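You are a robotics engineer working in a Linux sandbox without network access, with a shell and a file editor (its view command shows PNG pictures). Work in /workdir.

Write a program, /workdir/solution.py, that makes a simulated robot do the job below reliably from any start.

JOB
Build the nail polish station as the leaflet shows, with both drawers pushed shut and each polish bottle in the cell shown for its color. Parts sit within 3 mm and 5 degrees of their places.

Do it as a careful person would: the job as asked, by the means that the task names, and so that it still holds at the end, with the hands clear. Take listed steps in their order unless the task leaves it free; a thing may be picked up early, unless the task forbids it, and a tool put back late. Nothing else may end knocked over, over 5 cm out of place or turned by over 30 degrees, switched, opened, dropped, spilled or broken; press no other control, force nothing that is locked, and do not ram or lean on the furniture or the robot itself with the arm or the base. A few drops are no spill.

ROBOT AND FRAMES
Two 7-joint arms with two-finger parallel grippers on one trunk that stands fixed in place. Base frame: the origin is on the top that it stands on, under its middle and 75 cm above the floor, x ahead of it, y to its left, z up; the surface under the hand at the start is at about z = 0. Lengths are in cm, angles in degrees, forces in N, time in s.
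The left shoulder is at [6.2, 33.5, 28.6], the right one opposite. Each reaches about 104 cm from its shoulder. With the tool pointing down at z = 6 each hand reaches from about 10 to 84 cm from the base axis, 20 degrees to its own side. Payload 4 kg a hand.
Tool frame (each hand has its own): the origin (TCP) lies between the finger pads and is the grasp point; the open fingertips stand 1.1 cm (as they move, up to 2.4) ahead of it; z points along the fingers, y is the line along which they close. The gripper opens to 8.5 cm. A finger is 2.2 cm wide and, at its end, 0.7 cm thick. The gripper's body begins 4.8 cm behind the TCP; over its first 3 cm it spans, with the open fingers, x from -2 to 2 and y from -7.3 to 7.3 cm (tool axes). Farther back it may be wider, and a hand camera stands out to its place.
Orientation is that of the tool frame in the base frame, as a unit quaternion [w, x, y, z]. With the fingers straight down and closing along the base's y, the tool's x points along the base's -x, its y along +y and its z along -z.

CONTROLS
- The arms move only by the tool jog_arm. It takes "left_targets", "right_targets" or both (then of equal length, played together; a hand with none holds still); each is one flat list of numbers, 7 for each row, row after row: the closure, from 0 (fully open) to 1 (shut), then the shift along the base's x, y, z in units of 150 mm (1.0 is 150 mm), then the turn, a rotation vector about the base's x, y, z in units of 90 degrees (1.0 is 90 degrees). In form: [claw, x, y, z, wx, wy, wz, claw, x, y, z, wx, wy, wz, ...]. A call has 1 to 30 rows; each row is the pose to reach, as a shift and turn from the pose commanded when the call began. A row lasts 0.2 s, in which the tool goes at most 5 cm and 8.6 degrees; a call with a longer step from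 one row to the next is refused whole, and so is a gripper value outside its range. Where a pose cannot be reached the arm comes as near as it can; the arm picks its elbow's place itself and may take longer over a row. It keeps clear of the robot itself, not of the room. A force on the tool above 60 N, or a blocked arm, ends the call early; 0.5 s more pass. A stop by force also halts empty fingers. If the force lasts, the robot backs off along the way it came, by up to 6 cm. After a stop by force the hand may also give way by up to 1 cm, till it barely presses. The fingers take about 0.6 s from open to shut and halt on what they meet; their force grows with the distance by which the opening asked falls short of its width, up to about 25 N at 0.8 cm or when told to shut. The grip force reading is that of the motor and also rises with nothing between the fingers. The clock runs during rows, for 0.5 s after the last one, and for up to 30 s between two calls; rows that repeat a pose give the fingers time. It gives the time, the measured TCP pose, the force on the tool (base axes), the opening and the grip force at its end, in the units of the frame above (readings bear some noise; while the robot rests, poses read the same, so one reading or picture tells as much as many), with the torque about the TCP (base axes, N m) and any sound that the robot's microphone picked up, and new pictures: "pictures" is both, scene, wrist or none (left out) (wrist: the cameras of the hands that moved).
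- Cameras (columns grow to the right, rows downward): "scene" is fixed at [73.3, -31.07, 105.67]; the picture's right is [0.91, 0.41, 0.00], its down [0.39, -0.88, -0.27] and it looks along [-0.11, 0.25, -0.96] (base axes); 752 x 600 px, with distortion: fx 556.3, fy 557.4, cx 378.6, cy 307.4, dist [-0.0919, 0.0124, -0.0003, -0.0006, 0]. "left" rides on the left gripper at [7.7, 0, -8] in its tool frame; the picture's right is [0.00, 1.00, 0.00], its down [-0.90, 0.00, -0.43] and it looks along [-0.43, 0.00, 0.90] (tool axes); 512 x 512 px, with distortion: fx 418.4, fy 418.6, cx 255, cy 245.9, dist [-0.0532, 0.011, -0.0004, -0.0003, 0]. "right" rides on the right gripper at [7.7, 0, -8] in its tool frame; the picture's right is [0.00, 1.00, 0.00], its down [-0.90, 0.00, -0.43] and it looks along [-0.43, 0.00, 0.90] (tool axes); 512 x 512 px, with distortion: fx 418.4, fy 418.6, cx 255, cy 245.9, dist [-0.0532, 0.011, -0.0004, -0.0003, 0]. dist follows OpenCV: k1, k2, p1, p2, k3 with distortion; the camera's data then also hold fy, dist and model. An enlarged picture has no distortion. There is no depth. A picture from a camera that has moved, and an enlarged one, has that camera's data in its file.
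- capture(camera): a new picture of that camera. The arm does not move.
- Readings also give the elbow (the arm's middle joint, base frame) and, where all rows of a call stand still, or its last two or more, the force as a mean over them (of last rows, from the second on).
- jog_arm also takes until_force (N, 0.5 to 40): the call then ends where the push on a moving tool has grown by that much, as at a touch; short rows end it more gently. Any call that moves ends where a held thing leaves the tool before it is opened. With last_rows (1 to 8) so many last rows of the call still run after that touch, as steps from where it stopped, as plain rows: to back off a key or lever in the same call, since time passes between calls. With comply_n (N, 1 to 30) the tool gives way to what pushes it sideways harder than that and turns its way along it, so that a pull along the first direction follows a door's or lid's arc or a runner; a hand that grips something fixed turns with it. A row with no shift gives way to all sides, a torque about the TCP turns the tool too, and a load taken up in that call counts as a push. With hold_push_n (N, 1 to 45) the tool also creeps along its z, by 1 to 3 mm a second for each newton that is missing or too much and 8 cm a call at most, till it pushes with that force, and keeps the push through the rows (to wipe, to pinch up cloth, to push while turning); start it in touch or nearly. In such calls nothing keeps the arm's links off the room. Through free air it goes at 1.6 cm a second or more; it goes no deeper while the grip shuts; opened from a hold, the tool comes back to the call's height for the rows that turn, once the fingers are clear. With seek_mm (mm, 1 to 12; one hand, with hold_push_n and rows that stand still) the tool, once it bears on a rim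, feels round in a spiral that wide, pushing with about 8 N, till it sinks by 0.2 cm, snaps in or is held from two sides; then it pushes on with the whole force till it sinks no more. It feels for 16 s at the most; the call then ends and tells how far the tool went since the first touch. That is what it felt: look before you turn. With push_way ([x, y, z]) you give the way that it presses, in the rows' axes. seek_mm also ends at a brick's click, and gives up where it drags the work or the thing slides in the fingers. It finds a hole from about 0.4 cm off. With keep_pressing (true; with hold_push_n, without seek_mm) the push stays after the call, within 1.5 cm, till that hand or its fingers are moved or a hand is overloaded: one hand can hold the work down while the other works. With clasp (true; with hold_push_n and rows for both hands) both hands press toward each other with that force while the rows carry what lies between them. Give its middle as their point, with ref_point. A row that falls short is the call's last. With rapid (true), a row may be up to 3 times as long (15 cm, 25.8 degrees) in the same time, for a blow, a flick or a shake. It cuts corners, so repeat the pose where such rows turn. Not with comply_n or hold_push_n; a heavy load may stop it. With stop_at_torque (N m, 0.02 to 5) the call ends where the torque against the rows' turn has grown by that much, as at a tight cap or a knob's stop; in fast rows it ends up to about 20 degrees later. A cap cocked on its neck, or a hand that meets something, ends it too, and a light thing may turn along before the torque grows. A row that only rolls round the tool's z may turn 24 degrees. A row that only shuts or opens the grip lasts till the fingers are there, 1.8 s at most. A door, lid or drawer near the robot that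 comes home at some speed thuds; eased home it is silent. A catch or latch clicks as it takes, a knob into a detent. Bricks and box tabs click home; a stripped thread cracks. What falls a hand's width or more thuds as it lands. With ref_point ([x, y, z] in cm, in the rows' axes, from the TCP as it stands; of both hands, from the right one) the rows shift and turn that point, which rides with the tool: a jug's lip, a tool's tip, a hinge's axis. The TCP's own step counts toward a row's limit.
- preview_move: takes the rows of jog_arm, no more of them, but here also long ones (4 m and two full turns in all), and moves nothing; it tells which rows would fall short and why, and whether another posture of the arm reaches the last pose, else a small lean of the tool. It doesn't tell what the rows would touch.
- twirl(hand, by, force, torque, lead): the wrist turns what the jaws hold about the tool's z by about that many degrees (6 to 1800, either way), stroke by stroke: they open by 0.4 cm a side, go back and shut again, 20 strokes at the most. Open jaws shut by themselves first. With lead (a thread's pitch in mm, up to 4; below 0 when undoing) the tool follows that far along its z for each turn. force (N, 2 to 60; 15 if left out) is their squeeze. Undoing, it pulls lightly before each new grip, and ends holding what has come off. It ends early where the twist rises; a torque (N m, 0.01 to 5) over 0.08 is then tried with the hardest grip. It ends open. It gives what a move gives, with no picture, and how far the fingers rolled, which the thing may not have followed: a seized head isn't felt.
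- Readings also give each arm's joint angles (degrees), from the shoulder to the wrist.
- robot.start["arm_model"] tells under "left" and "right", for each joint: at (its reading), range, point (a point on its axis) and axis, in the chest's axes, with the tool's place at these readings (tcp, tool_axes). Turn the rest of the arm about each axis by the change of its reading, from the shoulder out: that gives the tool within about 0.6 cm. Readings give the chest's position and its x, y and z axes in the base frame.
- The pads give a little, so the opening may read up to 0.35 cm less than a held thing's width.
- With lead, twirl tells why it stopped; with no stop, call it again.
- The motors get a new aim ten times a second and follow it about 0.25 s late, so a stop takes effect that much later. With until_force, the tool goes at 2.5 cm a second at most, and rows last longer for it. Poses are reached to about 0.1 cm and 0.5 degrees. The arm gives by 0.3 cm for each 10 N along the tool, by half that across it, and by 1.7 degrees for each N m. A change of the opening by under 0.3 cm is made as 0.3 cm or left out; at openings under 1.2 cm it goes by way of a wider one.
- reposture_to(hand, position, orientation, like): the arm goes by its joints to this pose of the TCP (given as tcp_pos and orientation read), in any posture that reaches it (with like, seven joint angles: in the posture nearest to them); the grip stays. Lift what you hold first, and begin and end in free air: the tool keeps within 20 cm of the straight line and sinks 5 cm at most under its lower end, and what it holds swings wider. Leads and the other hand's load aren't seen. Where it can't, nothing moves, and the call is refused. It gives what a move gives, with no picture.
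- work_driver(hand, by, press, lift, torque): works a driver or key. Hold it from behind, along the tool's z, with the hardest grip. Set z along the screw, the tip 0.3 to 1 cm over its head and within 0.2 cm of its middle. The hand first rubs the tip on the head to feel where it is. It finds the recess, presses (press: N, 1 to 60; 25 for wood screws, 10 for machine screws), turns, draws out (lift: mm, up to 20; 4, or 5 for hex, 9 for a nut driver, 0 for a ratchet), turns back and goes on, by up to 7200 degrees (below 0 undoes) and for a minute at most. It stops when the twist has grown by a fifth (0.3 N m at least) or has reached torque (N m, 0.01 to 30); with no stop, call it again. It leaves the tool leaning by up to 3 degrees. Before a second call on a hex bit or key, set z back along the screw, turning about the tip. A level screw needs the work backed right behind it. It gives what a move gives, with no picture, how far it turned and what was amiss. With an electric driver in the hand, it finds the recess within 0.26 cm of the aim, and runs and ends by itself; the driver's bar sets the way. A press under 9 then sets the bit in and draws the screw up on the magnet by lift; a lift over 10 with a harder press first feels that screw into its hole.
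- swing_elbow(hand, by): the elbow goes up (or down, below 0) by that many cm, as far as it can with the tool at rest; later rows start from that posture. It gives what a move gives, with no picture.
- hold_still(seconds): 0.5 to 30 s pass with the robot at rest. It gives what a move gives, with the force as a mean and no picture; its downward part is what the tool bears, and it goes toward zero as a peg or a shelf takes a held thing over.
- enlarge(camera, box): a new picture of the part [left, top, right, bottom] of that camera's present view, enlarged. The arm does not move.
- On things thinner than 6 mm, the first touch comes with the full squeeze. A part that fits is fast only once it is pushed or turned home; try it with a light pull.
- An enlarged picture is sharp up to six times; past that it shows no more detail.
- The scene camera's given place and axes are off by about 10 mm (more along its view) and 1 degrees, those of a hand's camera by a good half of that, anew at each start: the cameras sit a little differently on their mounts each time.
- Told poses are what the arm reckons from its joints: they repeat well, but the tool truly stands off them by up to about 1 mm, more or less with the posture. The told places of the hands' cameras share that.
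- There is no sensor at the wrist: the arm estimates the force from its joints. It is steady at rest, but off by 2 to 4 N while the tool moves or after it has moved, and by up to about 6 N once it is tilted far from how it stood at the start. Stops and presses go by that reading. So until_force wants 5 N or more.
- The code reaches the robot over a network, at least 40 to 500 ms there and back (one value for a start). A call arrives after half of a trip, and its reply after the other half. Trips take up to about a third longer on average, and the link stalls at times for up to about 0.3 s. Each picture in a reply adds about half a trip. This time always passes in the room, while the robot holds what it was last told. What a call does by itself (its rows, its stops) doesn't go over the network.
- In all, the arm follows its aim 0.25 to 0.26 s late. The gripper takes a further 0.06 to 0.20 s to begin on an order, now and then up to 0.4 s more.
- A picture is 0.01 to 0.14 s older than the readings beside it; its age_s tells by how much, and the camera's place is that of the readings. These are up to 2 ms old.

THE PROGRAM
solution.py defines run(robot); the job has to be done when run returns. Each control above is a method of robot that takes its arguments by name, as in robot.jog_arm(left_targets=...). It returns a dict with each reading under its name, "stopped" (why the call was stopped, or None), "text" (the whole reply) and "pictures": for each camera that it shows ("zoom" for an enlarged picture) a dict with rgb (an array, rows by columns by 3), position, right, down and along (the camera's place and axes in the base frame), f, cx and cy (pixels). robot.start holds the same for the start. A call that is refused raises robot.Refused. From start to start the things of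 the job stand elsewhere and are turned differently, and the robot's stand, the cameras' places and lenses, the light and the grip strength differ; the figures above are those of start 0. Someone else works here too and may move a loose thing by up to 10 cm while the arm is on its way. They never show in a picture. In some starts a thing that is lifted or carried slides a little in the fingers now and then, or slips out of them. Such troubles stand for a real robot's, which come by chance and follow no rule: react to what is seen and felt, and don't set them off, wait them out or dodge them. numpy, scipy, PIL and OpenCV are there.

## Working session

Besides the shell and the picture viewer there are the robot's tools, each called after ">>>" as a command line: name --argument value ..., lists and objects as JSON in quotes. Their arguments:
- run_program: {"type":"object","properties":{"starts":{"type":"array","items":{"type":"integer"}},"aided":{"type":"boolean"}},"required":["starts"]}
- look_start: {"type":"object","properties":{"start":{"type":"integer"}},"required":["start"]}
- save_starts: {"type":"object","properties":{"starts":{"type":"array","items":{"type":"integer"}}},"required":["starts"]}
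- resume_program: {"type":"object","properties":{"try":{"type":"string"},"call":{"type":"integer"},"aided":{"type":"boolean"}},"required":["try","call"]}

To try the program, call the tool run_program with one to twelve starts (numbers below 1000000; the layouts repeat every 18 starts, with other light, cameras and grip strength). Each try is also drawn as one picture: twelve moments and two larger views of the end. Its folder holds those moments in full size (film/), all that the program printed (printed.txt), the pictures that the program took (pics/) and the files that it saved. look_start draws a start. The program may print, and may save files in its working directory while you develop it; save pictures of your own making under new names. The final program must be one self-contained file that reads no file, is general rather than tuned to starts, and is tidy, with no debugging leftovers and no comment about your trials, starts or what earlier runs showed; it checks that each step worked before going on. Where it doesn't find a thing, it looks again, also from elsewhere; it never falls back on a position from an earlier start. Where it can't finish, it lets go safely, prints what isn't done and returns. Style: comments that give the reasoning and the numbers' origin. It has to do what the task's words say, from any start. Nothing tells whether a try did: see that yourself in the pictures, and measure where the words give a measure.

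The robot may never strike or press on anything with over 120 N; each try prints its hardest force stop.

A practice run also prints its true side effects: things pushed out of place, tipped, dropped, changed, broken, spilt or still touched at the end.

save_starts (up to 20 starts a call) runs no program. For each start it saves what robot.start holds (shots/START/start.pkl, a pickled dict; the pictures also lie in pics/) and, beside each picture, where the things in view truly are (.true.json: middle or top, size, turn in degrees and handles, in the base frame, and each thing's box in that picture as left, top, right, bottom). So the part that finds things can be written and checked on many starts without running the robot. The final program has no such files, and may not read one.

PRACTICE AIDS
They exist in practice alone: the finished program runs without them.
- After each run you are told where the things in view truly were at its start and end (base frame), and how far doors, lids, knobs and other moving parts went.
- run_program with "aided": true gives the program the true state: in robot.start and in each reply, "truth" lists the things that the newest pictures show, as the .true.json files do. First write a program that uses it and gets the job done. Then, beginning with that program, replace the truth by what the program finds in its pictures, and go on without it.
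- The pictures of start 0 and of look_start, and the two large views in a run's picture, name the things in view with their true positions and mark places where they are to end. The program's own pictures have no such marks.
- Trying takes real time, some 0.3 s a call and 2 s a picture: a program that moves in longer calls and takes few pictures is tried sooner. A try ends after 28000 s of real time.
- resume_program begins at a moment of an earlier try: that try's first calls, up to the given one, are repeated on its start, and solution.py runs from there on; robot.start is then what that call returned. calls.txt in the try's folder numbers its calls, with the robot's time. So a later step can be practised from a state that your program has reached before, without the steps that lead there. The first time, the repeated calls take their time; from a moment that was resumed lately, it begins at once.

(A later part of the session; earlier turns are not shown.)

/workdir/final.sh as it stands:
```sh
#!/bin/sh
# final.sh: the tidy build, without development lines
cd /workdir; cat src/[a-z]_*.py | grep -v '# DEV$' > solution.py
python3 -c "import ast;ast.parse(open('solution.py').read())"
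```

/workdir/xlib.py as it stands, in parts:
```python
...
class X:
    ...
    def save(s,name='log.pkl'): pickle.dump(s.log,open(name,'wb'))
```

```bash
cd /workdir && ./final.sh && awk 'length>120' solution.py; python3 lint.py | grep -v "^unused\|^spacing"; diff final_v2.py solution.py
```

```text
2101a2102
> PLAY = 0.15             # cm each way for the tray: 0.05 in the slots at either end of the panels, and a little tilt
2137a2139
>         self.sways = [np.zeros(2)]      # where the tray was seen to stand, from its seat
2465a2468,2476
>         if anchor is self.tray:
>             self.sways.append(self.sway(views))
> 
>     def sway(self, views):
>         """How far the tray stands from its seat along the base's x and y, in views that the tray was fitted to."""
>         foot = Thing('foot', BASE, self.base.pose, (PLAY, PLAY, 0.02, 0.1, 0.1, 0.5))
>         others = [thing for thing in self.things if thing is not self.base]
>         fit([(view, foot) for view in views], [foot], others, (2 * PLAY, 0.2, 0.12, 0.08, 0.06))
>         return np.clip(to_vector(inverse(foot.pose) @ self.base.pose)[:2], -PLAY, PLAY)
2703a2715,2717
>         # A bottle has 0.2 of play in its cell. Making up for half of the tray's sway keeps it as near
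>         # to its place over the base as to the middle of the cell.
>         back = shift(*-np.median(self.sways, axis=0) / 2)
2705c2719
<             yield put(f'the {colour} bottle', self.bottles[colour], tray, cell, in_well, 8.5)
---
>             yield put(f'the {colour} bottle', self.bottles[colour], tray, back @ cell, in_well, 8.5)
```

>>> run_program --starts '[5024,5025,5026,5027,5028,5029,5030,5031,5032,5033,5034,5035]'

```text
start 5024: the program ran to its end; ended at 1351 s after 730 calls; force stops 0; side effects: none; picture: runs/058_start5024/film.png
truly, at the start (base frame, cm): station base middle [54.3, -3.4, 0.9], turned -165.0 degrees; short panel middle [81.2, -29.1, 3.1], turned 135.0 degrees; short panel middle [75.5, -23.5, 3.1], turned 135.0 degrees; short panel middle [69.9, -17.8, 3.1], turned 135.0 degrees; long panel middle [68.2, -27.9, 3.1], turned 135.0 degrees; bamboo tray middle [18.2, 11.5, 2.8], turned -29.0 degrees; small drawer middle [38.7, 13.2, 2.7], turned 135.0 degrees; small drawer middle [30.2, 21.7, 2.7], turned 135.0 degrees; long divider middle [65.4, -30.8, 1.9], turned 135.0 degrees; short divider middle [78.3, -26.3, 1.9], turned 135.0 degrees; short divider middle [72.7, -20.6, 1.9], turned 135.0 degrees; short divider middle [67.0, -15.0, 1.9], turned 135.0 degrees; polish bottle middle [78.6, -13.3, 4.8], turned 135.0 degrees; polish bottle middle [20.6, 31.2, 1.7], turned 44.0 degrees; polish bottle middle [47.4, 22.5, 4.4], turned 113.0 degrees; polish bottle middle [86.8, -30.1, 3.6], turned 148.0 degrees
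truly, at the end (base frame, cm): station base middle [54.3, -3.4, 0.9], turned -165.0 degrees; short panel middle [45.9, -5.8, 3.5], turned -165.0 degrees; short panel middle [62.8, -1.2, 3.5], turned -165.0 degrees; short panel middle [54.4, -3.5, 3.5], turned -165.0 degrees; bamboo tray middle [54.6, -4.0, 7.8], turned -165.0 degrees; small drawer middle [58.4, -1.8, 3.7], turned -165.0 degrees; small drawer middle [50.0, -4.1, 3.7], turned -165.0 degrees; long divider middle [54.4, -3.1, 8.3], turned -165.0 degrees; short divider middle [50.3, -4.2, 8.3], turned -165.0 degrees; short divider middle [54.4, -3.1, 8.3], turned -165.0 degrees; short divider middle [58.5, -2.0, 8.3], turned -165.0 degrees; polish bottle middle [59.8, 0.7, 10.4], turned 178.0 degrees; polish bottle middle [55.8, -0.5, 10.4], turned -42.0 degrees; polish bottle middle [51.7, -1.5, 10.4], turned 128.0 degrees; polish bottle middle [47.6, -2.7, 10.4], turned 149.0 degrees; polish bottle middle [60.9, -3.3, 10.4], turned -44.0 degrees
the long panel: the right arm was stopped: stopped in row 6 (right hand): the held thing left the tool; the commanded pose is now the measured one
the middle divider: the right arm was stopped: stopped in row 5 (right hand): the held thing left the tool; the commanded pose is now the measured one
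the orange bottle: no grip on the orange bottle suits both where it is and where it goes

start 5025: the program ran to its end; ended at 1318 s after 679 calls; force stops 0; side effects: none; picture: runs/058_start5025/film.png
truly, at the start (base frame, cm): station base middle [56.3, 2.7, 0.9], turned -70.0 degrees; short panel middle [81.2, -29.1, 3.1], turned 135.0 degrees; short panel middle [75.5, -23.5, 3.1], turned 135.0 degrees; short panel middle [69.9, -17.8, 3.1], turned 135.0 degrees; long panel middle [68.2, -27.9, 3.1], turned 135.0 degrees; bamboo tray middle [19.0, 6.2, 2.8], turned -138.0 degrees; small drawer middle [38.7, 13.2, 2.7], turned 135.0 degrees; small drawer middle [30.2, 21.7, 2.7], turned 135.0 degrees; long divider middle [65.4, -30.8, 1.9], turned 135.0 degrees; short divider middle [78.3, -26.3, 1.9], turned 135.0 degrees; short divider middle [72.7, -20.6, 1.9], turned 135.0 degrees; short divider middle [67.0, -15.0, 1.9], turned 135.0 degrees; polish bottle middle [79.8, -12.7, 4.8], turned -165.0 degrees; polish bottle middle [22.7, 33.2, 1.7], turned -143.0 degrees; polish bottle middle [43.5, 22.3, 4.4], turned 135.0 degrees; polish bottle middle [91.5, -25.2, 3.6], turned -129.0 degrees
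truly, at the end (base frame, cm): station base middle [56.3, 2.7, 0.9], turned -71.0 degrees; bamboo tray middle [57.0, 2.9, 7.8], turned -71.0 degrees; long divider middle [56.0, 2.6, 8.3], turned 109.0 degrees; short divider middle [57.4, -1.4, 8.3], turned 109.0 degrees; short divider middle [56.0, 2.6, 8.3], turned 109.0 degrees; short divider middle [54.7, 6.7, 8.3], turned 109.0 degrees; polish bottle middle [52.0, 7.9, 10.4], turned -161.0 degrees; polish bottle middle [53.3, 3.8, 10.4], turned 120.0 degrees; polish bottle middle [54.8, -0.1, 10.4], turned 94.0 degrees; polish bottle middle [56.1, -4.1, 10.4], turned -65.0 degrees; polish bottle middle [56.0, 9.4, 10.4], turned 114.0 degrees; polish bottle middle [57.3, 5.2, 10.4], turned 72.0 degrees; polish bottle middle [58.7, 1.3, 10.4], turned 123.0 degrees; polish bottle middle [60.1, -2.7, 10.4], turned -104.0 degrees; small mirror middle [61.3, 4.4, 12.8], turned 109.0 degrees; polish station leaflet middle [29.3, -27.5, 13.3], turned 133.0 degrees
the orange bottle: no grip on the orange bottle suits both where it is and where it goes

start 5026: the program ran to its end; ended at 1646 s after 835 calls; force stops 0; side effects: none; picture: runs/058_start5026/film.png
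truly, at the start (base frame, cm): station base middle [48.8, -5.1, 0.9], turned 25.0 degrees; short panel middle [81.2, -29.1, 3.1], turned 135.0 degrees; short panel middle [75.5, -23.5, 3.1], turned 135.0 degrees; short panel middle [69.9, -17.8, 3.1], turned 135.0 degrees; long panel middle [68.2, -27.9, 3.1], turned 135.0 degrees; bamboo tray middle [14.7, 7.8, 2.8], turned -47.0 degrees; small drawer middle [35.3, 11.8, 2.7], turned -101.0 degrees; small drawer middle [24.4, 27.9, 2.5], turned -142.0 degrees; long divider middle [65.4, -30.8, 1.9], turned 135.0 degrees; short divider middle [78.3, -26.3, 1.9], turned 135.0 degrees; short divider middle [72.7, -20.6, 1.9], turned 135.0 degrees; short divider middle [67.0, -15.0, 1.9], turned 135.0 degrees; polish bottle middle [76.7, -9.8, 4.8], turned -130.0 degrees; polish bottle middle [32.2, 32.6, 4.4], turned -41.0 degrees; polish bottle middle [45.4, 23.9, 4.4], turned -152.0 degrees; polish bottle middle [83.7, -34.2, 3.6], turned 99.0 degrees
truly, at the end (base frame, cm): station base middle [46.7, -4.4, 0.9], turned 25.0 degrees; short panel middle [54.7, -0.5, 3.5], turned -155.0 degrees; long panel middle [44.4, 0.6, 3.5], turned -155.0 degrees; bamboo tray middle [46.5, -3.7, 7.8], turned 25.0 degrees; small drawer middle [42.9, -6.7, 3.7], turned 25.0 degrees; small drawer middle [50.9, -2.9, 3.7], turned 25.0 degrees; long divider middle [47.0, -4.6, 8.3], turned -155.0 degrees; short divider middle [50.8, -2.8, 8.3], turned -155.0 degrees; short divider middle [47.0, -4.6, 8.3], turned -155.0 degrees; short divider middle [43.1, -6.4, 8.3], turned -155.0 degrees; polish bottle middle [42.1, -9.3, 10.4], turned -74.0 degrees; polish bottle middle [45.9, -7.5, 10.4], turned -91.0 degrees; polish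 bottle middle [49.7, -5.7, 10.4], turned -157.0 degrees; polish bottle middle [53.7, -3.9, 10.4], turned 155.0 degrees; polish bottle middle [40.3, -5.4, 10.4], turned 148.0 degrees; polish bottle middle [44.2, -3.7, 10.4], turned 13.0 degrees
the long panel: the right arm was stopped: stopped in row 5 (right hand): the held thing left the tool; the commanded pose is now the measured one
the second drawer: no grip on the drawer suits both where it is and where it goes
the second drawer: the right arm was stopped: stopped in row 6 (right hand): the held thing left the tool; the commanded pose is now the measured one
the long divider: the left arm was stopped: stopped in row 5 (left hand): the held thing left the tool; the commanded pose is now the measured one
the middle divider: the right arm was stopped: stopped in row 5 (right hand): the held thing left the tool; the commanded pose is now the measured one
the teal bottle: the right arm was stopped: stopped in row 5 (right hand): the held thing left the tool; the commanded pose is now the measured one

start 5027: the program ran to its end; ended at 1521 s after 708 calls; force stops 0; side effects: none; picture: runs/058_start5027/film.png
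truly, at the start (base frame, cm): station base middle [47.6, -3.5, 0.9], turned 91.0 degrees; short panel middle [51.8, -43.0, 3.1], turned 90.0 degrees; short panel middle [51.8, -35.0, 3.1], turned 90.0 degrees; short panel middle [51.8, -27.0, 3.1], turned 90.0 degrees; long panel middle [43.5, -33.0, 3.1], turned 90.0 degrees; bamboo tray middle [35.7, 32.4, 2.8], turned -102.0 degrees; small drawer middle [51.7, 17.0, 2.7], turned 90.0 degrees; small drawer middle [51.7, 29.0, 2.7], turned 90.0 degrees; long divider middle [39.5, -33.0, 1.9], turned 90.0 degrees; short divider middle [51.8, -39.0, 1.9], turned 90.0 degrees; short divider middle [51.8, -31.0, 1.9], turned 90.0 degrees; short divider middle [51.8, -23.0, 1.9], turned 90.0 degrees; polish bottle middle [61.2, -30.0, 4.8], turned 90.0 degrees; polish bottle middle [64.2, 32.6, 4.4], turned 94.0 degrees; polish bottle middle [59.0, 39.1, 3.6], turned 140.0 degrees; polish bottle middle [61.2, -42.0, 4.8], turned 90.0 degrees
truly, at the end (base frame, cm): station base middle [47.4, -3.5, 0.9], turned 92.0 degrees; short panel middle [47.0, 5.3, 3.5], turned 92.0 degrees; short panel middle [47.5, -12.3, 3.5], turned 91.0 degrees; short panel middle [47.2, -3.5, 3.5], turned 91.0 degrees; bamboo tray middle [46.8, -3.4, 7.8], turned 91.0 degrees; small drawer middle [47.7, 0.9, 3.7], turned 91.0 degrees; small drawer middle [47.9, -7.8, 3.7], turned 91.0 degrees; long divider middle [47.8, -3.4, 8.3], turned 91.0 degrees; short divider middle [47.7, 0.9, 8.3], turned 91.0 degrees; short divider middle [47.8, -3.4, 8.3], turned 91.0 degrees; short divider middle [47.9, -7.6, 8.3], turned 91.0 degrees; polish bottle middle [50.1, -9.6, 10.4], turned 91.0 degrees; polish bottle middle [50.0, -5.5, 10.4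], turned 110.0 degrees; polish bottle middle [49.8, -1.3, 10.4], turned 127.0 degrees; polish bottle middle [49.7, 3.0, 10.4], turned 91.0 degrees; polish bottle middle [45.9, -9.8, 10.4], turned -112.0 degrees
the second drawer: no grip on the drawer suits both where it is and where it goes

start 5028: the program ran to its end; ended at 1320 s after 728 calls; force stops 0; side effects: none; picture: runs/058_start5028/film.png
truly, at the start (base frame, cm): station base middle [46.6, -1.2, 0.9], turned 35.0 degrees; short panel middle [74.1, -22.1, 3.1], turned 135.0 degrees; short panel middle [68.4, -16.4, 3.1], turned 135.0 degrees; short panel middle [62.8, -10.7, 3.1], turned 135.0 degrees; long panel middle [61.2, -20.9, 3.1], turned 135.0 degrees; bamboo tray middle [17.8, 15.0, 2.8], turned 135.0 degrees; small drawer middle [31.6, 20.3, 2.7], turned 135.0 degrees; small drawer middle [25.0, 30.5, 2.7], turned 126.0 degrees; long divider middle [58.3, -23.7, 1.9], turned 135.0 degrees; short divider middle [71.3, -19.2, 1.9], turned 135.0 degrees; short divider middle [65.6, -13.6, 1.9], turned 135.0 degrees; short divider middle [60.0, -7.9, 1.9], turned 135.0 degrees; polish bottle middle [71.6, -6.2, 4.8], turned 135.0 degrees; polish bottle middle [15.2, 32.7, 3.6], turned -27.0 degrees; polish bottle middle [39.7, 29.3, 4.4], turned 91.0 degrees; polish bottle middle [87.8, -21.4, 1.7], turned 43.0 degrees
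truly, at the end (base frame, cm): station base middle [43.8, 3.0, 0.9], turned 44.0 degrees; bamboo tray middle [43.4, 3.6, 7.8], turned 44.0 degrees; small drawer middle [41.0, -0.3, 3.7], turned 44.0 degrees; small drawer middle [47.3, 5.7, 3.7], turned 44.0 degrees; long divider middle [44.1, 2.9, 8.3], turned -136.0 degrees; short divider middle [47.2, 5.8, 8.3], turned -137.0 degrees; short divider middle [44.2, 2.9, 8.3], turned -136.0 degrees; short divider middle [41.0, -0.1, 8.3], turned -136.0 degrees; polish bottle middle [41.0, -3.0, 10.4], turned 179.0 degrees; polish bottle middle [44.1, -0.2, 10.4], turned -17.0 degrees; polish bottle middle [47.1, 2.7, 10.4], turned 45.0 degrees; polish bottle middle [50.1, 5.6, 10.4], turned 128.0 degrees; polish bottle middle [38.2, -0.1, 10.4], turned 113.0 degrees; polish bottle middle [41.1, 2.9, 10.4], turned 163.0 degrees; polish bottle middle [44.2, 5.8, 10.4], turned -124.0 degrees; polish bottle middle [47.3, 8.7, 10.4], turned -146.0 degrees
the green bottle: no grip on the green bottle suits both where it is and where it goes

start 5029: the program ran to its end; ended at 1368 s after 686 calls; force stops 0; side effects: none; picture: runs/058_start5029/film.png
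truly, at the start (base frame, cm): station base middle [57.8, -0.5, 0.9], turned -152.0 degrees; short panel middle [81.2, -29.1, 3.1], turned 135.0 degrees; short panel middle [75.5, -23.5, 3.1], turned 135.0 degrees; short panel middle [69.9, -17.8, 3.1], turned 135.0 degrees; long panel middle [68.2, -27.9, 3.1], turned 135.0 degrees; bamboo tray middle [24.9, 7.9, 2.8], turned 135.0 degrees; small drawer middle [38.7, 13.2, 2.7], turned 135.0 degrees; small drawer middle [26.5, 25.6, 2.7], turned 132.0 degrees; long divider middle [65.4, -30.8, 1.9], turned 135.0 degrees; short divider middle [78.3, -26.3, 1.9], turned 135.0 degrees; short divider middle [72.7, -20.6, 1.9], turned 135.0 degrees; short divider middle [67.0, -15.0, 1.9], turned 135.0 degrees; polish bottle middle [78.6, -13.3, 4.8], turned 135.0 degrees; polish bottle middle [27.8, 37.8, 1.7], turned 51.0 degrees; polish bottle middle [43.5, 22.3, 4.4], turned 135.0 degrees; polish bottle middle [88.8, -28.6, 3.6], turned -168.0 degrees
truly, at the end (base frame, cm): station base middle [58.4, -1.6, 0.9], turned -152.0 degrees; short panel middle [50.6, -5.7, 3.5], turned -153.0 degrees; short panel middle [66.3, 2.4, 3.5], turned -152.0 degrees; short panel middle [58.5, -1.7, 3.5], turned -153.0 degrees; bamboo tray middle [58.7, -2.1, 7.8], turned -153.0 degrees; small drawer middle [54.2, -3.2, 3.7], turned -153.0 degrees; small drawer middle [62.0, 0.8, 3.7], turned -153.0 degrees; long divider middle [58.3, -1.2, 8.3], turned -153.0 degrees; short divider middle [54.5, -3.1, 8.3], turned -153.0 degrees; short divider middle [58.3, -1.2, 8.3], turned -153.0 degrees; short divider middle [62.0, 0.7, 8.3], turned -153.0 degrees; polish bottle middle [63.0, 3.6, 10.4], turned -168.0 degrees;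 polish bottle middle [59.2, 1.6, 10.4], turned 173.0 degrees; polish bottle middle [55.4, -0.3, 10.4], turned 122.0 degrees; polish bottle middle [51.7, -2.1, 10.4], turned -171.0 degrees; polish bottle middle [64.9, -0.1, 10.4], turned 85.0 degrees
the orange bottle: no grip on the orange bottle suits both where it is and where it goes

start 5030: the program ran to its end; ended at 1301 s after 684 calls; force stops 0; side effects: none; picture: runs/058_start5030/film.png
truly, at the start (base frame, cm): station base middle [47.3, -4.5, 0.9], turned -37.0 degrees; short panel middle [51.8, -43.0, 3.1], turned 90.0 degrees; short panel middle [51.8, -35.0, 3.1], turned 90.0 degrees; short panel middle [51.8, -27.0, 3.1], turned 90.0 degrees; long panel middle [43.5, -33.0, 3.1], turned 90.0 degrees; bamboo tray middle [36.3, 30.6, 2.8], turned -90.0 degrees; small drawer middle [51.4, 16.6, 2.7], turned 89.0 degrees; small drawer middle [51.5, 28.6, 2.7], turned 89.0 degrees; long divider middle [39.5, -33.0, 1.9], turned 90.0 degrees; short divider middle [51.8, -39.0, 1.9], turned 90.0 degrees; short divider middle [51.8, -31.0, 1.9], turned 90.0 degrees; short divider middle [51.8, -23.0, 1.9], turned 90.0 degrees; polish bottle middle [61.2, -30.0, 4.8], turned 90.0 degrees; polish bottle middle [61.4, 31.4, 4.4], turned 89.0 degrees; polish bottle middle [49.6, 39.4, 3.6], turned -178.0 degrees; polish bottle middle [48.9, -52.5, 1.7], turned -180.0 degrees
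truly, at the end (base frame, cm): station base middle [47.3, -4.5, 0.9], turned -37.0 degrees; short panel middle [54.5, -9.6, 3.5], turned 143.0 degrees; long panel middle [50.7, -0.1, 3.5], turned 143.0 degrees; bamboo tray middle [47.8, -4.0, 7.8], turned -37.0 degrees; small drawer middle [50.6, -7.5, 3.7], turned -37.0 degrees; small drawer middle [43.5, -2.3, 3.7], turned -37.0 degrees; long divider middle [47.3, -4.8, 8.3], turned 143.0 degrees; short divider middle [50.7, -7.4, 8.3], turned 143.0 degrees; short divider middle [47.3, -4.8, 8.3], turned 143.0 degrees; short divider middle [43.9, -2.2, 8.3], turned 143.0 degrees; polish bottle middle [40.9, -2.7, 10.4], turned 113.0 degrees; polish bottle middle [44.3, -5.3, 10.4], turned 22.0 degrees; polish bottle middle [47.6, -7.8, 10.4], turned 85.0 degrees; polish bottle middle [51.1, -10.3, 10.4], turned 72.0 degrees; polish bottle middle [43.4, 0.6, 10.4], turned 36.0 degrees; polish bottle middle [46.8, -1.9, 10.4], turned -178.0 degrees
the pink bottle: the right arm was stopped: stopped in row 6 (right hand): the held thing left the tool; the commanded pose is now the measured one

start 5031: the program ran to its end; ended at 1363 s after 685 calls; force stops 0; side effects: none; picture: runs/058_start5031/film.png
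truly, at the start (base frame, cm): station base middle [59.7, -4.0, 0.9], turned -145.0 degrees; short panel middle [81.2, -29.1, 3.1], turned 135.0 degrees; short panel middle [75.5, -23.5, 3.1], turned 135.0 degrees; short panel middle [69.9, -17.8, 3.1], turned 135.0 degrees; long panel middle [68.2, -27.9, 3.1], turned 135.0 degrees; bamboo tray middle [20.3, 10.8, 2.8], turned 137.0 degrees; small drawer middle [40.1, 12.3, 2.7], turned 56.0 degrees; small drawer middle [30.3, 22.0, 2.7], turned 134.0 degrees; long divider middle [65.4, -30.8, 1.9], turned 135.0 degrees; short divider middle [78.3, -26.3, 1.9], turned 135.0 degrees; short divider middle [72.7, -20.6, 1.9], turned 135.0 degrees; short divider middle [67.0, -15.0, 1.9], turned 135.0 degrees; polish bottle middle [80.7, -12.0, 4.8], turned 127.0 degrees; polish bottle middle [35.2, 31.0, 4.4], turned 134.0 degrees; polish bottle middle [43.9, 25.9, 4.4], turned -140.0 degrees; polish bottle middle [90.1, -22.6, 4.8], turned -168.0 degrees
truly, at the end (base frame, cm): station base middle [59.7, -4.0, 0.9], turned -145.0 degrees; short panel middle [52.7, -9.1, 3.5], turned -145.0 degrees; short panel middle [67.1, 1.0, 3.5], turned 35.0 degrees; short panel middle [59.9, -4.1, 3.5], turned -145.0 degrees; bamboo tray middle [60.3, -4.5, 7.8], turned -145.0 degrees; small drawer middle [63.1, -1.1, 3.7], turned -145.0 degrees; small drawer middle [55.9, -6.1, 3.7], turned -145.0 degrees; long divider middle [59.7, -3.7, 8.3], turned -145.0 degrees; short divider middle [56.3, -6.1, 8.3], turned -145.0 degrees; short divider middle [59.7, -3.6, 8.3], turned -145.0 degrees; short divider middle [63.2, -1.2, 8.3], turned -145.0 degrees; polish bottle middle [63.7, 1.7, 10.4], turned 102.0 degrees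; polish bottle middle [60.2, -0.7, 10.4], turned 139.0 degrees; polish bottle middle [56.7, -3.1, 10.4], turned -120.0 degrees; polish bottle middle [53.3, -5.6, 10.4], turned -178.0 degrees; polish bottle middle [66.1, -1.7, 10.4], turned -111.0 degrees
the long divider: no grip on the long divider suits both where it is and where it goes

start 5032: the program ran to its end; ended at 1255 s after 702 calls; force stops 0; side effects: none; picture: runs/058_start5032/film.png
truly, at the start (base frame, cm): station base middle [53.8, -3.7, 0.9], turned 150.0 degrees; short panel middle [81.2, -29.1, 3.1], turned 135.0 degrees; short panel middle [75.5, -23.5, 3.1], turned 135.0 degrees; short panel middle [69.9, -17.8, 3.1], turned 135.0 degrees; long panel middle [68.2, -27.9, 3.1], turned 135.0 degrees; bamboo tray middle [19.4, 5.6, 2.8], turned -131.0 degrees; small drawer middle [44.9, 21.5, 2.7], turned 143.0 degrees; small drawer middle [30.3, 21.8, 2.7], turned 135.0 degrees; long divider middle [65.4, -30.8, 1.9], turned 135.0 degrees; short divider middle [78.3, -26.3, 1.9], turned 135.0 degrees; short divider middle [72.7, -20.6, 1.9], turned 135.0 degrees; short divider middle [67.0, -15.0, 1.9], turned 135.0 degrees; polish bottle middle [78.6, -13.3, 4.8], turned 135.0 degrees; polish bottle middle [16.4, 27.1, 1.7], turned -135.0 degrees; polish bottle middle [28.7, 33.8, 3.6], turned 99.0 degrees; polish bottle middle [87.1, -21.8, 4.8], turned 135.0 degrees
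truly, at the end (base frame, cm): station base middle [53.8, -3.8, 0.9], turned 150.0 degrees; short panel middle [46.1, 0.5, 3.5], turned 150.0 degrees; short panel middle [61.4, -8.2, 3.5], turned 150.0 degrees; short panel middle [53.7, -3.9, 3.5], turned 150.0 degrees; bamboo tray middle [53.5, -4.4, 7.8], turned 150.0 degrees; small drawer middle [57.8, -5.5, 3.7], turned 150.0 degrees; small drawer middle [50.2, -1.2, 3.7], turned 150.0 degrees; long divider middle [54.0, -3.5, 8.3], turned 150.0 degrees; short divider middle [50.3, -1.4, 8.3], turned 150.0 degrees; short divider middle [54.0, -3.5, 8.3], turned 150.0 degrees; short divider middle [57.7, -5.6, 8.3], turned 150.0 degrees; polish bottle middle [60.7, -4.8, 10.4], turned 165.0 degrees; polish bottle middle [56.9, -2.6, 10.4], turned 116.0 degrees; polish bottle middle [53.3, -0.6, 10.4], turned -6.0 degrees; polish bottle middle [49.5, 1.5, 10.4], turned 60.0 degrees; polish bottle middle [58.5, -8.4, 10.4], turned 30.0 degrees
the second drawer: no grip on the drawer suits both where it is and where it goes
the orange bottle: no grip on the orange bottle suits both where it is and where it goes

start 5033: the program ran to its end; ended at 1378 s after 716 calls; force stops 0; side effects: none; picture: runs/058_start5033/film.png
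truly, at the start (base frame, cm): station base middle [44.7, 3.3, 0.9], turned -13.0 degrees; short panel middle [74.1, -22.1, 3.1], turned 135.0 degrees; short panel middle [68.4, -16.4, 3.1], turned 135.0 degrees; short panel middle [62.8, -10.7, 3.1], turned 135.0 degrees; long panel middle [61.2, -20.9, 3.1], turned 135.0 degrees; bamboo tray middle [17.8, 15.0, 2.8], turned 135.0 degrees; small drawer middle [31.6, 20.3, 2.7], turned 135.0 degrees; small drawer middle [23.1, 28.8, 2.7], turned 135.0 degrees; long divider middle [58.3, -23.7, 1.9], turned 135.0 degrees; short divider middle [71.3, -19.2, 1.9], turned 135.0 degrees; short divider middle [65.6, -13.6, 1.9], turned 135.0 degrees; short divider middle [60.0, -7.9, 1.9], turned 135.0 degrees; polish bottle middle [71.6, -6.2, 4.8], turned 135.0 degrees; polish bottle middle [27.9, 37.8, 4.4], turned 135.0 degrees; polish bottle middle [22.6, 42.7, 3.6], turned -109.0 degrees; polish bottle middle [82.5, -20.3, 3.6], turned -79.0 degrees
truly, at the end (base frame, cm): station base middle [47.2, 6.3, 0.9], turned -22.0 degrees; short panel middle [55.4, 3.2, 3.5], turned 158.0 degrees; long panel middle [49.3, 11.4, 3.5], turned 158.0 degrees; bamboo tray middle [47.4, 6.9, 7.8], turned -22.0 degrees; small drawer middle [51.1, 4.2, 3.7], turned -22.0 degrees; small drawer middle [42.9, 7.5, 3.7], turned -22.0 degrees; long divider middle [47.1, 6.0, 8.3], turned 158.0 degrees; short divider middle [51.0, 4.4, 8.3], turned 158.0 degrees; short divider middle [47.1, 6.1, 8.3], turned 158.0 degrees; short divider middle [43.1, 7.6, 8.3], turned 158.0 degrees; polish bottle middle [40.4, 6.4, 10.4], turned 174.0 degrees; polish bottle middle [44.4, 4.8, 10.4], turned 56.0 degrees; polish bottle middle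 [48.2, 3.2, 10.4], turned 154.0 degrees; polish bottle middle [52.2, 1.7, 10.4], turned 20.0 degrees; polish bottle middle [42.0, 10.3, 10.4], turned 36.0 degrees; polish bottle middle [45.9, 8.7, 10.4], turned -169.0 degrees
the right divider: the right arm was stopped: stopped in row 6 (right hand): the held thing left the tool; the commanded pose is now the measured one

start 5034: the program ran to its end; ended at 1252 s after 679 calls; force stops 0; side effects: none; picture: runs/058_start5034/film.png
truly, at the start (base frame, cm): station base middle [52.5, -6.0, 0.9], turned -117.0 degrees; short panel middle [81.2, -29.1, 3.1], turned 135.0 degrees; short panel middle [75.5, -23.5, 3.1], turned 135.0 degrees; short panel middle [69.9, -17.8, 3.1], turned 135.0 degrees; long panel middle [68.2, -27.9, 3.1], turned 135.0 degrees; bamboo tray middle [24.2, 7.9, 2.8], turned 136.0 degrees; small drawer middle [37.9, 13.5, 2.7], turned 136.0 degrees; small drawer middle [29.2, 21.8, 2.7], turned 136.0 degrees; long divider middle [65.4, -30.8, 1.9], turned 135.0 degrees; short divider middle [78.3, -26.3, 1.9], turned 135.0 degrees; short divider middle [72.7, -20.6, 1.9], turned 135.0 degrees; short divider middle [67.0, -15.0, 1.9], turned 135.0 degrees; polish bottle middle [78.6, -13.3, 4.8], turned 135.0 degrees; polish bottle middle [35.1, 31.1, 4.4], turned 100.0 degrees; polish bottle middle [42.5, 24.2, 4.4], turned 14.0 degrees; polish bottle middle [92.6, -27.0, 3.6], turned 171.0 degrees
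truly, at the end (base frame, cm): station base middle [52.5, -6.0, 0.9], turned -117.0 degrees; short panel middle [48.7, -13.9, 3.5], turned -117.0 degrees; short panel middle [56.6, 1.8, 3.5], turned -117.0 degrees; short panel middle [52.6, -6.0, 3.5], turned 63.0 degrees; bamboo tray middle [53.1, -6.2, 7.8], turned -117.0 degrees; small drawer middle [54.1, -1.9, 3.7], turned -117.0 degrees; small drawer middle [50.1, -9.7, 3.7], turned -117.0 degrees; long divider middle [52.2, -5.8, 8.3], turned 63.0 degrees; short divider middle [50.3, -9.6, 8.3], turned -117.0 degrees; short divider middle [52.3, -5.8, 8.3], turned -117.0 degrees; short divider middle [54.2, -2.0, 8.3], turned 63.0 degrees; polish bottle middle [53.3, 0.8, 10.4], turned 138.0 degrees; polish bottle middle [51.3, -3.0, 10.4], turned 12.0 degrees; polish bottle middle [49.3, -6.7, 10.4], turned -59.0 degrees; polish bottle middle [47.5, -10.5, 10.4], turned -172.0 degrees; polish bottle middle [57.0, -1.1, 10.4], turned -91.0 degrees
the teal bottle: no grip on the teal bottle suits both where it is and where it goes

start 5035: the program ran to its end; ended at 1784 s after 896 calls; force stops 0; side effects: none; picture: runs/058_start5035/film.png
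truly, at the start (base frame, cm): station base middle [46.0, -5.4, 0.9], turned -24.0 degrees; short panel middle [51.8, -43.0, 3.1], turned 90.0 degrees; short panel middle [51.8, -35.0, 3.1], turned 90.0 degrees; short panel middle [51.8, -27.0, 3.1], turned 90.0 degrees; long panel middle [43.5, -33.0, 3.1], turned 90.0 degrees; bamboo tray middle [32.0, 29.3, 2.8], turned -177.0 degrees; small drawer middle [51.7, 17.0, 2.7], turned 90.0 degrees; small drawer middle [49.3, 33.5, 2.7], turned -92.0 degrees; long divider middle [39.5, -33.0, 1.9], turned 90.0 degrees; short divider middle [51.8, -39.0, 1.9], turned 90.0 degrees; short divider middle [51.8, -31.0, 1.9], turned 90.0 degrees; short divider middle [51.8, -23.0, 1.9], turned 90.0 degrees; polish bottle middle [61.2, -30.0, 4.8], turned 90.0 degrees; polish bottle middle [61.9, 40.6, 1.7], turned 1.0 degrees; polish bottle middle [63.1, 17.4, 4.4], turned 147.0 degrees; polish bottle middle [51.3, -52.5, 1.7], turned -1.0 degrees
truly, at the end (base frame, cm): station base middle [56.0, -2.4, 0.9], turned -6.0 degrees; short panel middle [64.8, -3.2, 3.5], turned 174.0 degrees; short panel middle [47.2, -1.3, 3.5], turned 174.0 degrees; short panel middle [56.0, -2.2, 3.5], turned 174.0 degrees; long panel middle [56.6, 3.1, 3.5], turned 174.0 degrees; bamboo tray middle [56.0, -1.6, 7.8], turned -6.0 degrees; small drawer middle [60.2, -3.3, 3.7], turned -6.0 degrees; small drawer middle [51.5, -2.4, 3.7], turned -6.0 degrees; long divider middle [55.9, -2.6, 8.3], turned 174.0 degrees; short divider middle [60.2, -3.0, 8.3], turned 174.0 degrees; short divider middle [55.9, -2.6, 8.3], turned 174.0 degrees; short divider middle [51.7, -2.2, 8.3], turned 174.0 degrees; polish bottle middle [49.4, -4.1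, 10.4], turned 118.0 degrees; polish bottle middle [53.7, -4.5, 10.4], turned -62.0 degrees; polish bottle middle [57.8, -5.0, 10.4], turned 115.0 degrees; polish bottle middle [62.1, -5.4, 10.4], turned 96.0 degrees
the red bottle: the right arm was stopped: stopped in row 7 (right hand): the held thing left the tool; the commanded pose is now the measured one
the orange bottle: no grip on the orange bottle suits both where it is and where it goes
the green bottle: the right arm was stopped: stopped in row 10 (right hand): the held thing left the tool; the commanded pose is now the measured one
the green bottle: the fingers missed the green bottle
the green bottle: the green bottle is never where it was last seen
the green bottle: no grip on the green bottle suits both where it is and where it goes
```

```bash
cd /workdir && cp solution.py final_v3.py; for s in $(seq 5024 5035); do cmp -s solution.py runs/058_start$s/solution.py || echo differs $s; done; cat runs/058_start*/printed.txt | grep -c "left the tool"; grep -l "Not done" runs/058_start*/printed.txt; cat > chk58.py <<'E'
import numpy as np
D={
5024:"54.3 -3.4 -165|P 45.9 -5.8 -165|P 62.8 -1.2 -165|P 54.4 -3.5 -165|T 54.6 -4.0 -165|D 58.4 -1.8 -165|D 50.0 -4.1 -165|L 54.4 -3.1 -165|S 50.3 -4.2 -165|S 54.4 -3.1 -165|S 58.5 -2.0 -165|B 59.8 0.7|B 55.8 -0.5|B 51.7 -1.5|B 47.6 -2.7|B 60.9 -3.3",
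5025:"56.3 2.7 -71|T 57.0 2.9 -71|L 56.0 2.6 109|S 57.4 -1.4 109|S 56.0 2.6 109|S 54.7 6.7 109|B 52.0 7.9|B 53.3 3.8|B 54.8 -0.1|B 56.1 -4.1|B 56.0 9.4|B 57.3 5.2|B 58.7 1.3|B 60.1 -2.7|M 61.3 4.4 109",
5026:"46.7 -4.4 25|P 54.7 -0.5 -155|Q 44.4 0.6 -155|T 46.5 -3.7 25|D 42.9 -6.7 25|D 50.9 -2.9 25|L 47.0 -4.6 -155|S 50.8 -2.8 -155|S 47.0 -4.6 -155|S 43.1 -6.4 -155|B 42.1 -9.3|B 45.9 -7.5|B 49.7 -5.7|B 53.7 -3.9|B 40.3 -5.4|B 44.2 -3.7",
5027:"47.4 -3.5 92|P 47.0 5.3 92|P 47.5 -12.3 91|P 47.2 -3.5 91|T 46.8 -3.4 91|D 47.7 0.9 91|D 47.9 -7.8 91|L 47.8 -3.4 91|S 47.7 0.9 91|S 47.8 -3.4 91|S 47.9 -7.6 91|B 50.1 -9.6|B 50.0 -5.5|B 49.8 -1.3|B 49.7 3.0|B 45.9 -9.8",
5028:"43.8 3.0 44|T 43.4 3.6 44|D 41.0 -0.3 44|D 47.3 5.7 44|L 44.1 2.9 -136|S 47.2 5.8 -137|S 44.2 2.9 -136|S 41.0 -0.1 -136|B 41.0 -3.0|B 44.1 -0.2|B 47.1 2.7|B 50.1 5.6|B 38.2 -0.1|B 41.1 2.9|B 44.2 5.8|B 47.3 8.7",
5029:"58.4 -1.6 -152|P 50.6 -5.7 -153|P 66.3 2.4 -152|P 58.5 -1.7 -153|T 58.7 -2.1 -153|D 54.2 -3.2 -153|D 62.0 0.8 -153|L 58.3 -1.2 -153|S 54.5 -3.1 -153|S 58.3 -1.2 -153|S 62.0 0.7 -153|B 63.0 3.6|B 59.2 1.6|B 55.4 -0.3|B 51.7 -2.1|B 64.9 -0.1",
5030:"47.3 -4.5 -37|P 54.5 -9.6 143|Q 50.7 -0.1 143|T 47.8 -4.0 -37|D 50.6 -7.5 -37|D 43.5 -2.3 -37|L 47.3 -4.8 143|S 50.7 -7.4 143|S 47.3 -4.8 143|S 43.9 -2.2 143|B 40.9 -2.7|B 44.3 -5.3|B 47.6 -7.8|B 51.1 -10.3|B 43.4 0.6|B 46.8 -1.9",
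5031:"59.7 -4.0 -145|P 52.7 -9.1 -145|P 67.1 1.0 35|P 59.9 -4.1 -145|T 60.3 -4.5 -145|D 63.1 -1.1 -145|D 55.9 -6.1 -145|L 59.7 -3.7 -145|S 56.3 -6.1 -145|S 59.7 -3.6 -145|S 63.2 -1.2 -145|B 63.7 1.7|B 60.2 -0.7|B 56.7 -3.1|B 53.3 -5.6|B 66.1 -1.7",
5032:"53.8 -3.8 150|P 46.1 0.5 150|P 61.4 -8.2 150|P 53.7 -3.9 150|T 53.5 -4.4 150|D 57.8 -5.5 150|D 50.2 -1.2 150|L 54.0 -3.5 150|S 50.3 -1.4 150|S 54.0 -3.5 150|S 57.7 -5.6 150|B 60.7 -4.8|B 56.9 -2.6|B 53.3 -0.6|B 49.5 1.5|B 58.5 -8.4",
5033:"47.2 6.3 -22|P 55.4 3.2 158|Q 49.3 11.4 158|T 47.4 6.9 -22|D 51.1 4.2 -22|D 42.9 7.5 -22|L 47.1 6.0 158|S 51.0 4.4 158|S 47.1 6.1 158|S 43.1 7.6 158|B 40.4 6.4|B 44.4 4.8|B 48.2 3.2|B 52.2 1.7|B 42.0 10.3|B 45.9 8.7",
5034:"52.5 -6.0 -117|P 48.7 -13.9 -117|P 56.6 1.8 -117|P 52.6 -6.0 63|T 53.1 -6.2 -117|D 54.1 -1.9 -117|D 50.1 -9.7 -117|L 52.2 -5.8 63|S 50.3 -9.6 -117|S 52.3 -5.8 -117|S 54.2 -2.0 63|B 53.3 0.8|B 51.3 -3.0|B 49.3 -6.7|B 47.5 -10.5|B 57.0 -1.1",
5035:"56.0 -2.4 -6|P 64.8 -3.2 174|P 47.2 -1.3 174|P 56.0 -2.2 174|Q 56.6 3.1 174|T 56.0 -1.6 -6|D 60.2 -3.3 -6|D 51.5 -2.4 -6|L 55.9 -2.6 174|S 60.2 -3.0 174|S 55.9 -2.6 174|S 51.7 -2.2 174|B 49.4 -4.1|B 53.7 -4.5|B 57.8 -5.0|B 62.1 -5.4"}
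N={'P':[(x,.15) for x in(-8.8,0,8.8)],'Q':[(0,5.56)],'T':[(0,.6)],'D':[(x,-.44) for x in(-4.4,4.4)],'L':[(0,-.4)],'S':[(x,-.4) for x in(-4.25,0,4.25)],
'B':[(x,y+.6) for x in (-6.35,-2.1,2.1,6.35) for y in (1.1,-3.1)],'M':[(0,5.2)]}
for s,t in D.items():
    p=t.split('|'); bx,by,a=map(float,p[0].split()); c,n=np.cos(np.radians(a)),np.sin(np.radians(a))
    W={};deg=0;dv={}
    for q in p[1:]:
        k,*v=q.split(); v=list(map(float,v)); l=np.array([c*(v[0]-bx)+n*(v[1]-by),-n*(v[0]-bx)+c*(v[1]-by)])
        d=l-np.array(N[k]); d=d[np.linalg.norm(d,axis=1).argmin()]; dv.setdefault(k,[]).append(d)
        if len(v)>2: deg=max(deg,abs((v[2]-a+90)%180-90))
    print(s,'from base:',' '.join('%s %.2f'%(k,np.linalg.norm(v,axis=1).max()) for k,v in dv.items()),'| bottles from tray %.2f'%np.linalg.norm(np.array(dv['B'])-dv['T'][0],axis=1).max(),'| deg',deg)
E
python3 chk58.py; python3 - <<'E'
from PIL import Image, ImageDraw
import glob
W=426
sheet=Image.new('RGB',(W*4,W*3))
for i,s in enumerate(range(5024,5036)):
    fs=sorted(glob.glob(f'runs/058_start{s}/pics/*.png'),key=lambda f:int(f.split('/')[-1].split('_')[0]))
    f=[f for f in fs if f.endswith('right.png') or f.endswith('left.png')][-1]
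    im=Image.open(f).convert('RGB').resize((W,W))
    ImageDraw.Draw(im).text((4,4),f'{s} {f.split("/")[-1]}',fill=(255,255,0))
    sheet.paste(im,(i%4*W,i//4*W))
sheet.save('v/ends58.jpg',quality=88)
E
```

```text
11
5024 from base: P 0.08 T 0.15 D 0.07 L 0.22 S 0.23 B 0.13 | bottles from tray 0.17 | deg 0
5025 from base: T 0.13 L 0.08 S 0.20 B 0.21 M 0.08 | bottles from tray 0.14 | deg 0
5026 from base: P 0.10 Q 0.06 T 0.17 D 0.05 L 0.21 S 0.21 B 0.21 | bottles from tray 0.15 | deg 0
5027 from base: P 0.06 T 0.12 D 0.12 L 0.09 S 0.15 B 0.16 | bottles from tray 0.11 | deg 1.0
5028 from base: T 0.17 D 0.09 L 0.19 S 0.22 B 0.21 | bottles from tray 0.18 | deg 1.0
5029 from base: P 0.19 T 0.03 D 0.13 L 0.10 S 0.15 B 0.29 | bottles from tray 0.25 | deg 1.0
5030 from base: P 0.11 Q 0.07 T 0.14 D 0.10 L 0.24 S 0.25 B 0.23 | bottles from tray 0.10 | deg 0
5031 from base: P 0.14 T 0.26 D 0.08 L 0.23 S 0.31 B 0.24 | bottles from tray 0.12 | deg 0
5032 from base: P 0.14 T 0.08 D 0.12 L 0.05 S 0.07 B 0.15 | bottles from tray 0.18 | deg 0
5033 from base: P 0.06 Q 0.06 T 0.05 D 0.07 L 0.09 S 0.18 B 0.11 | bottles from tray 0.11 | deg 0
5034 from base: P 0.08 T 0.10 D 0.02 L 0.06 S 0.16 B 0.14 | bottles from tray 0.10 | deg 0
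5035 from base: P 0.07 Q 0.04 T 0.21 D 0.13 L 0.21 S 0.24 B 0.17 | bottles from tray 0.12 | deg 0
```

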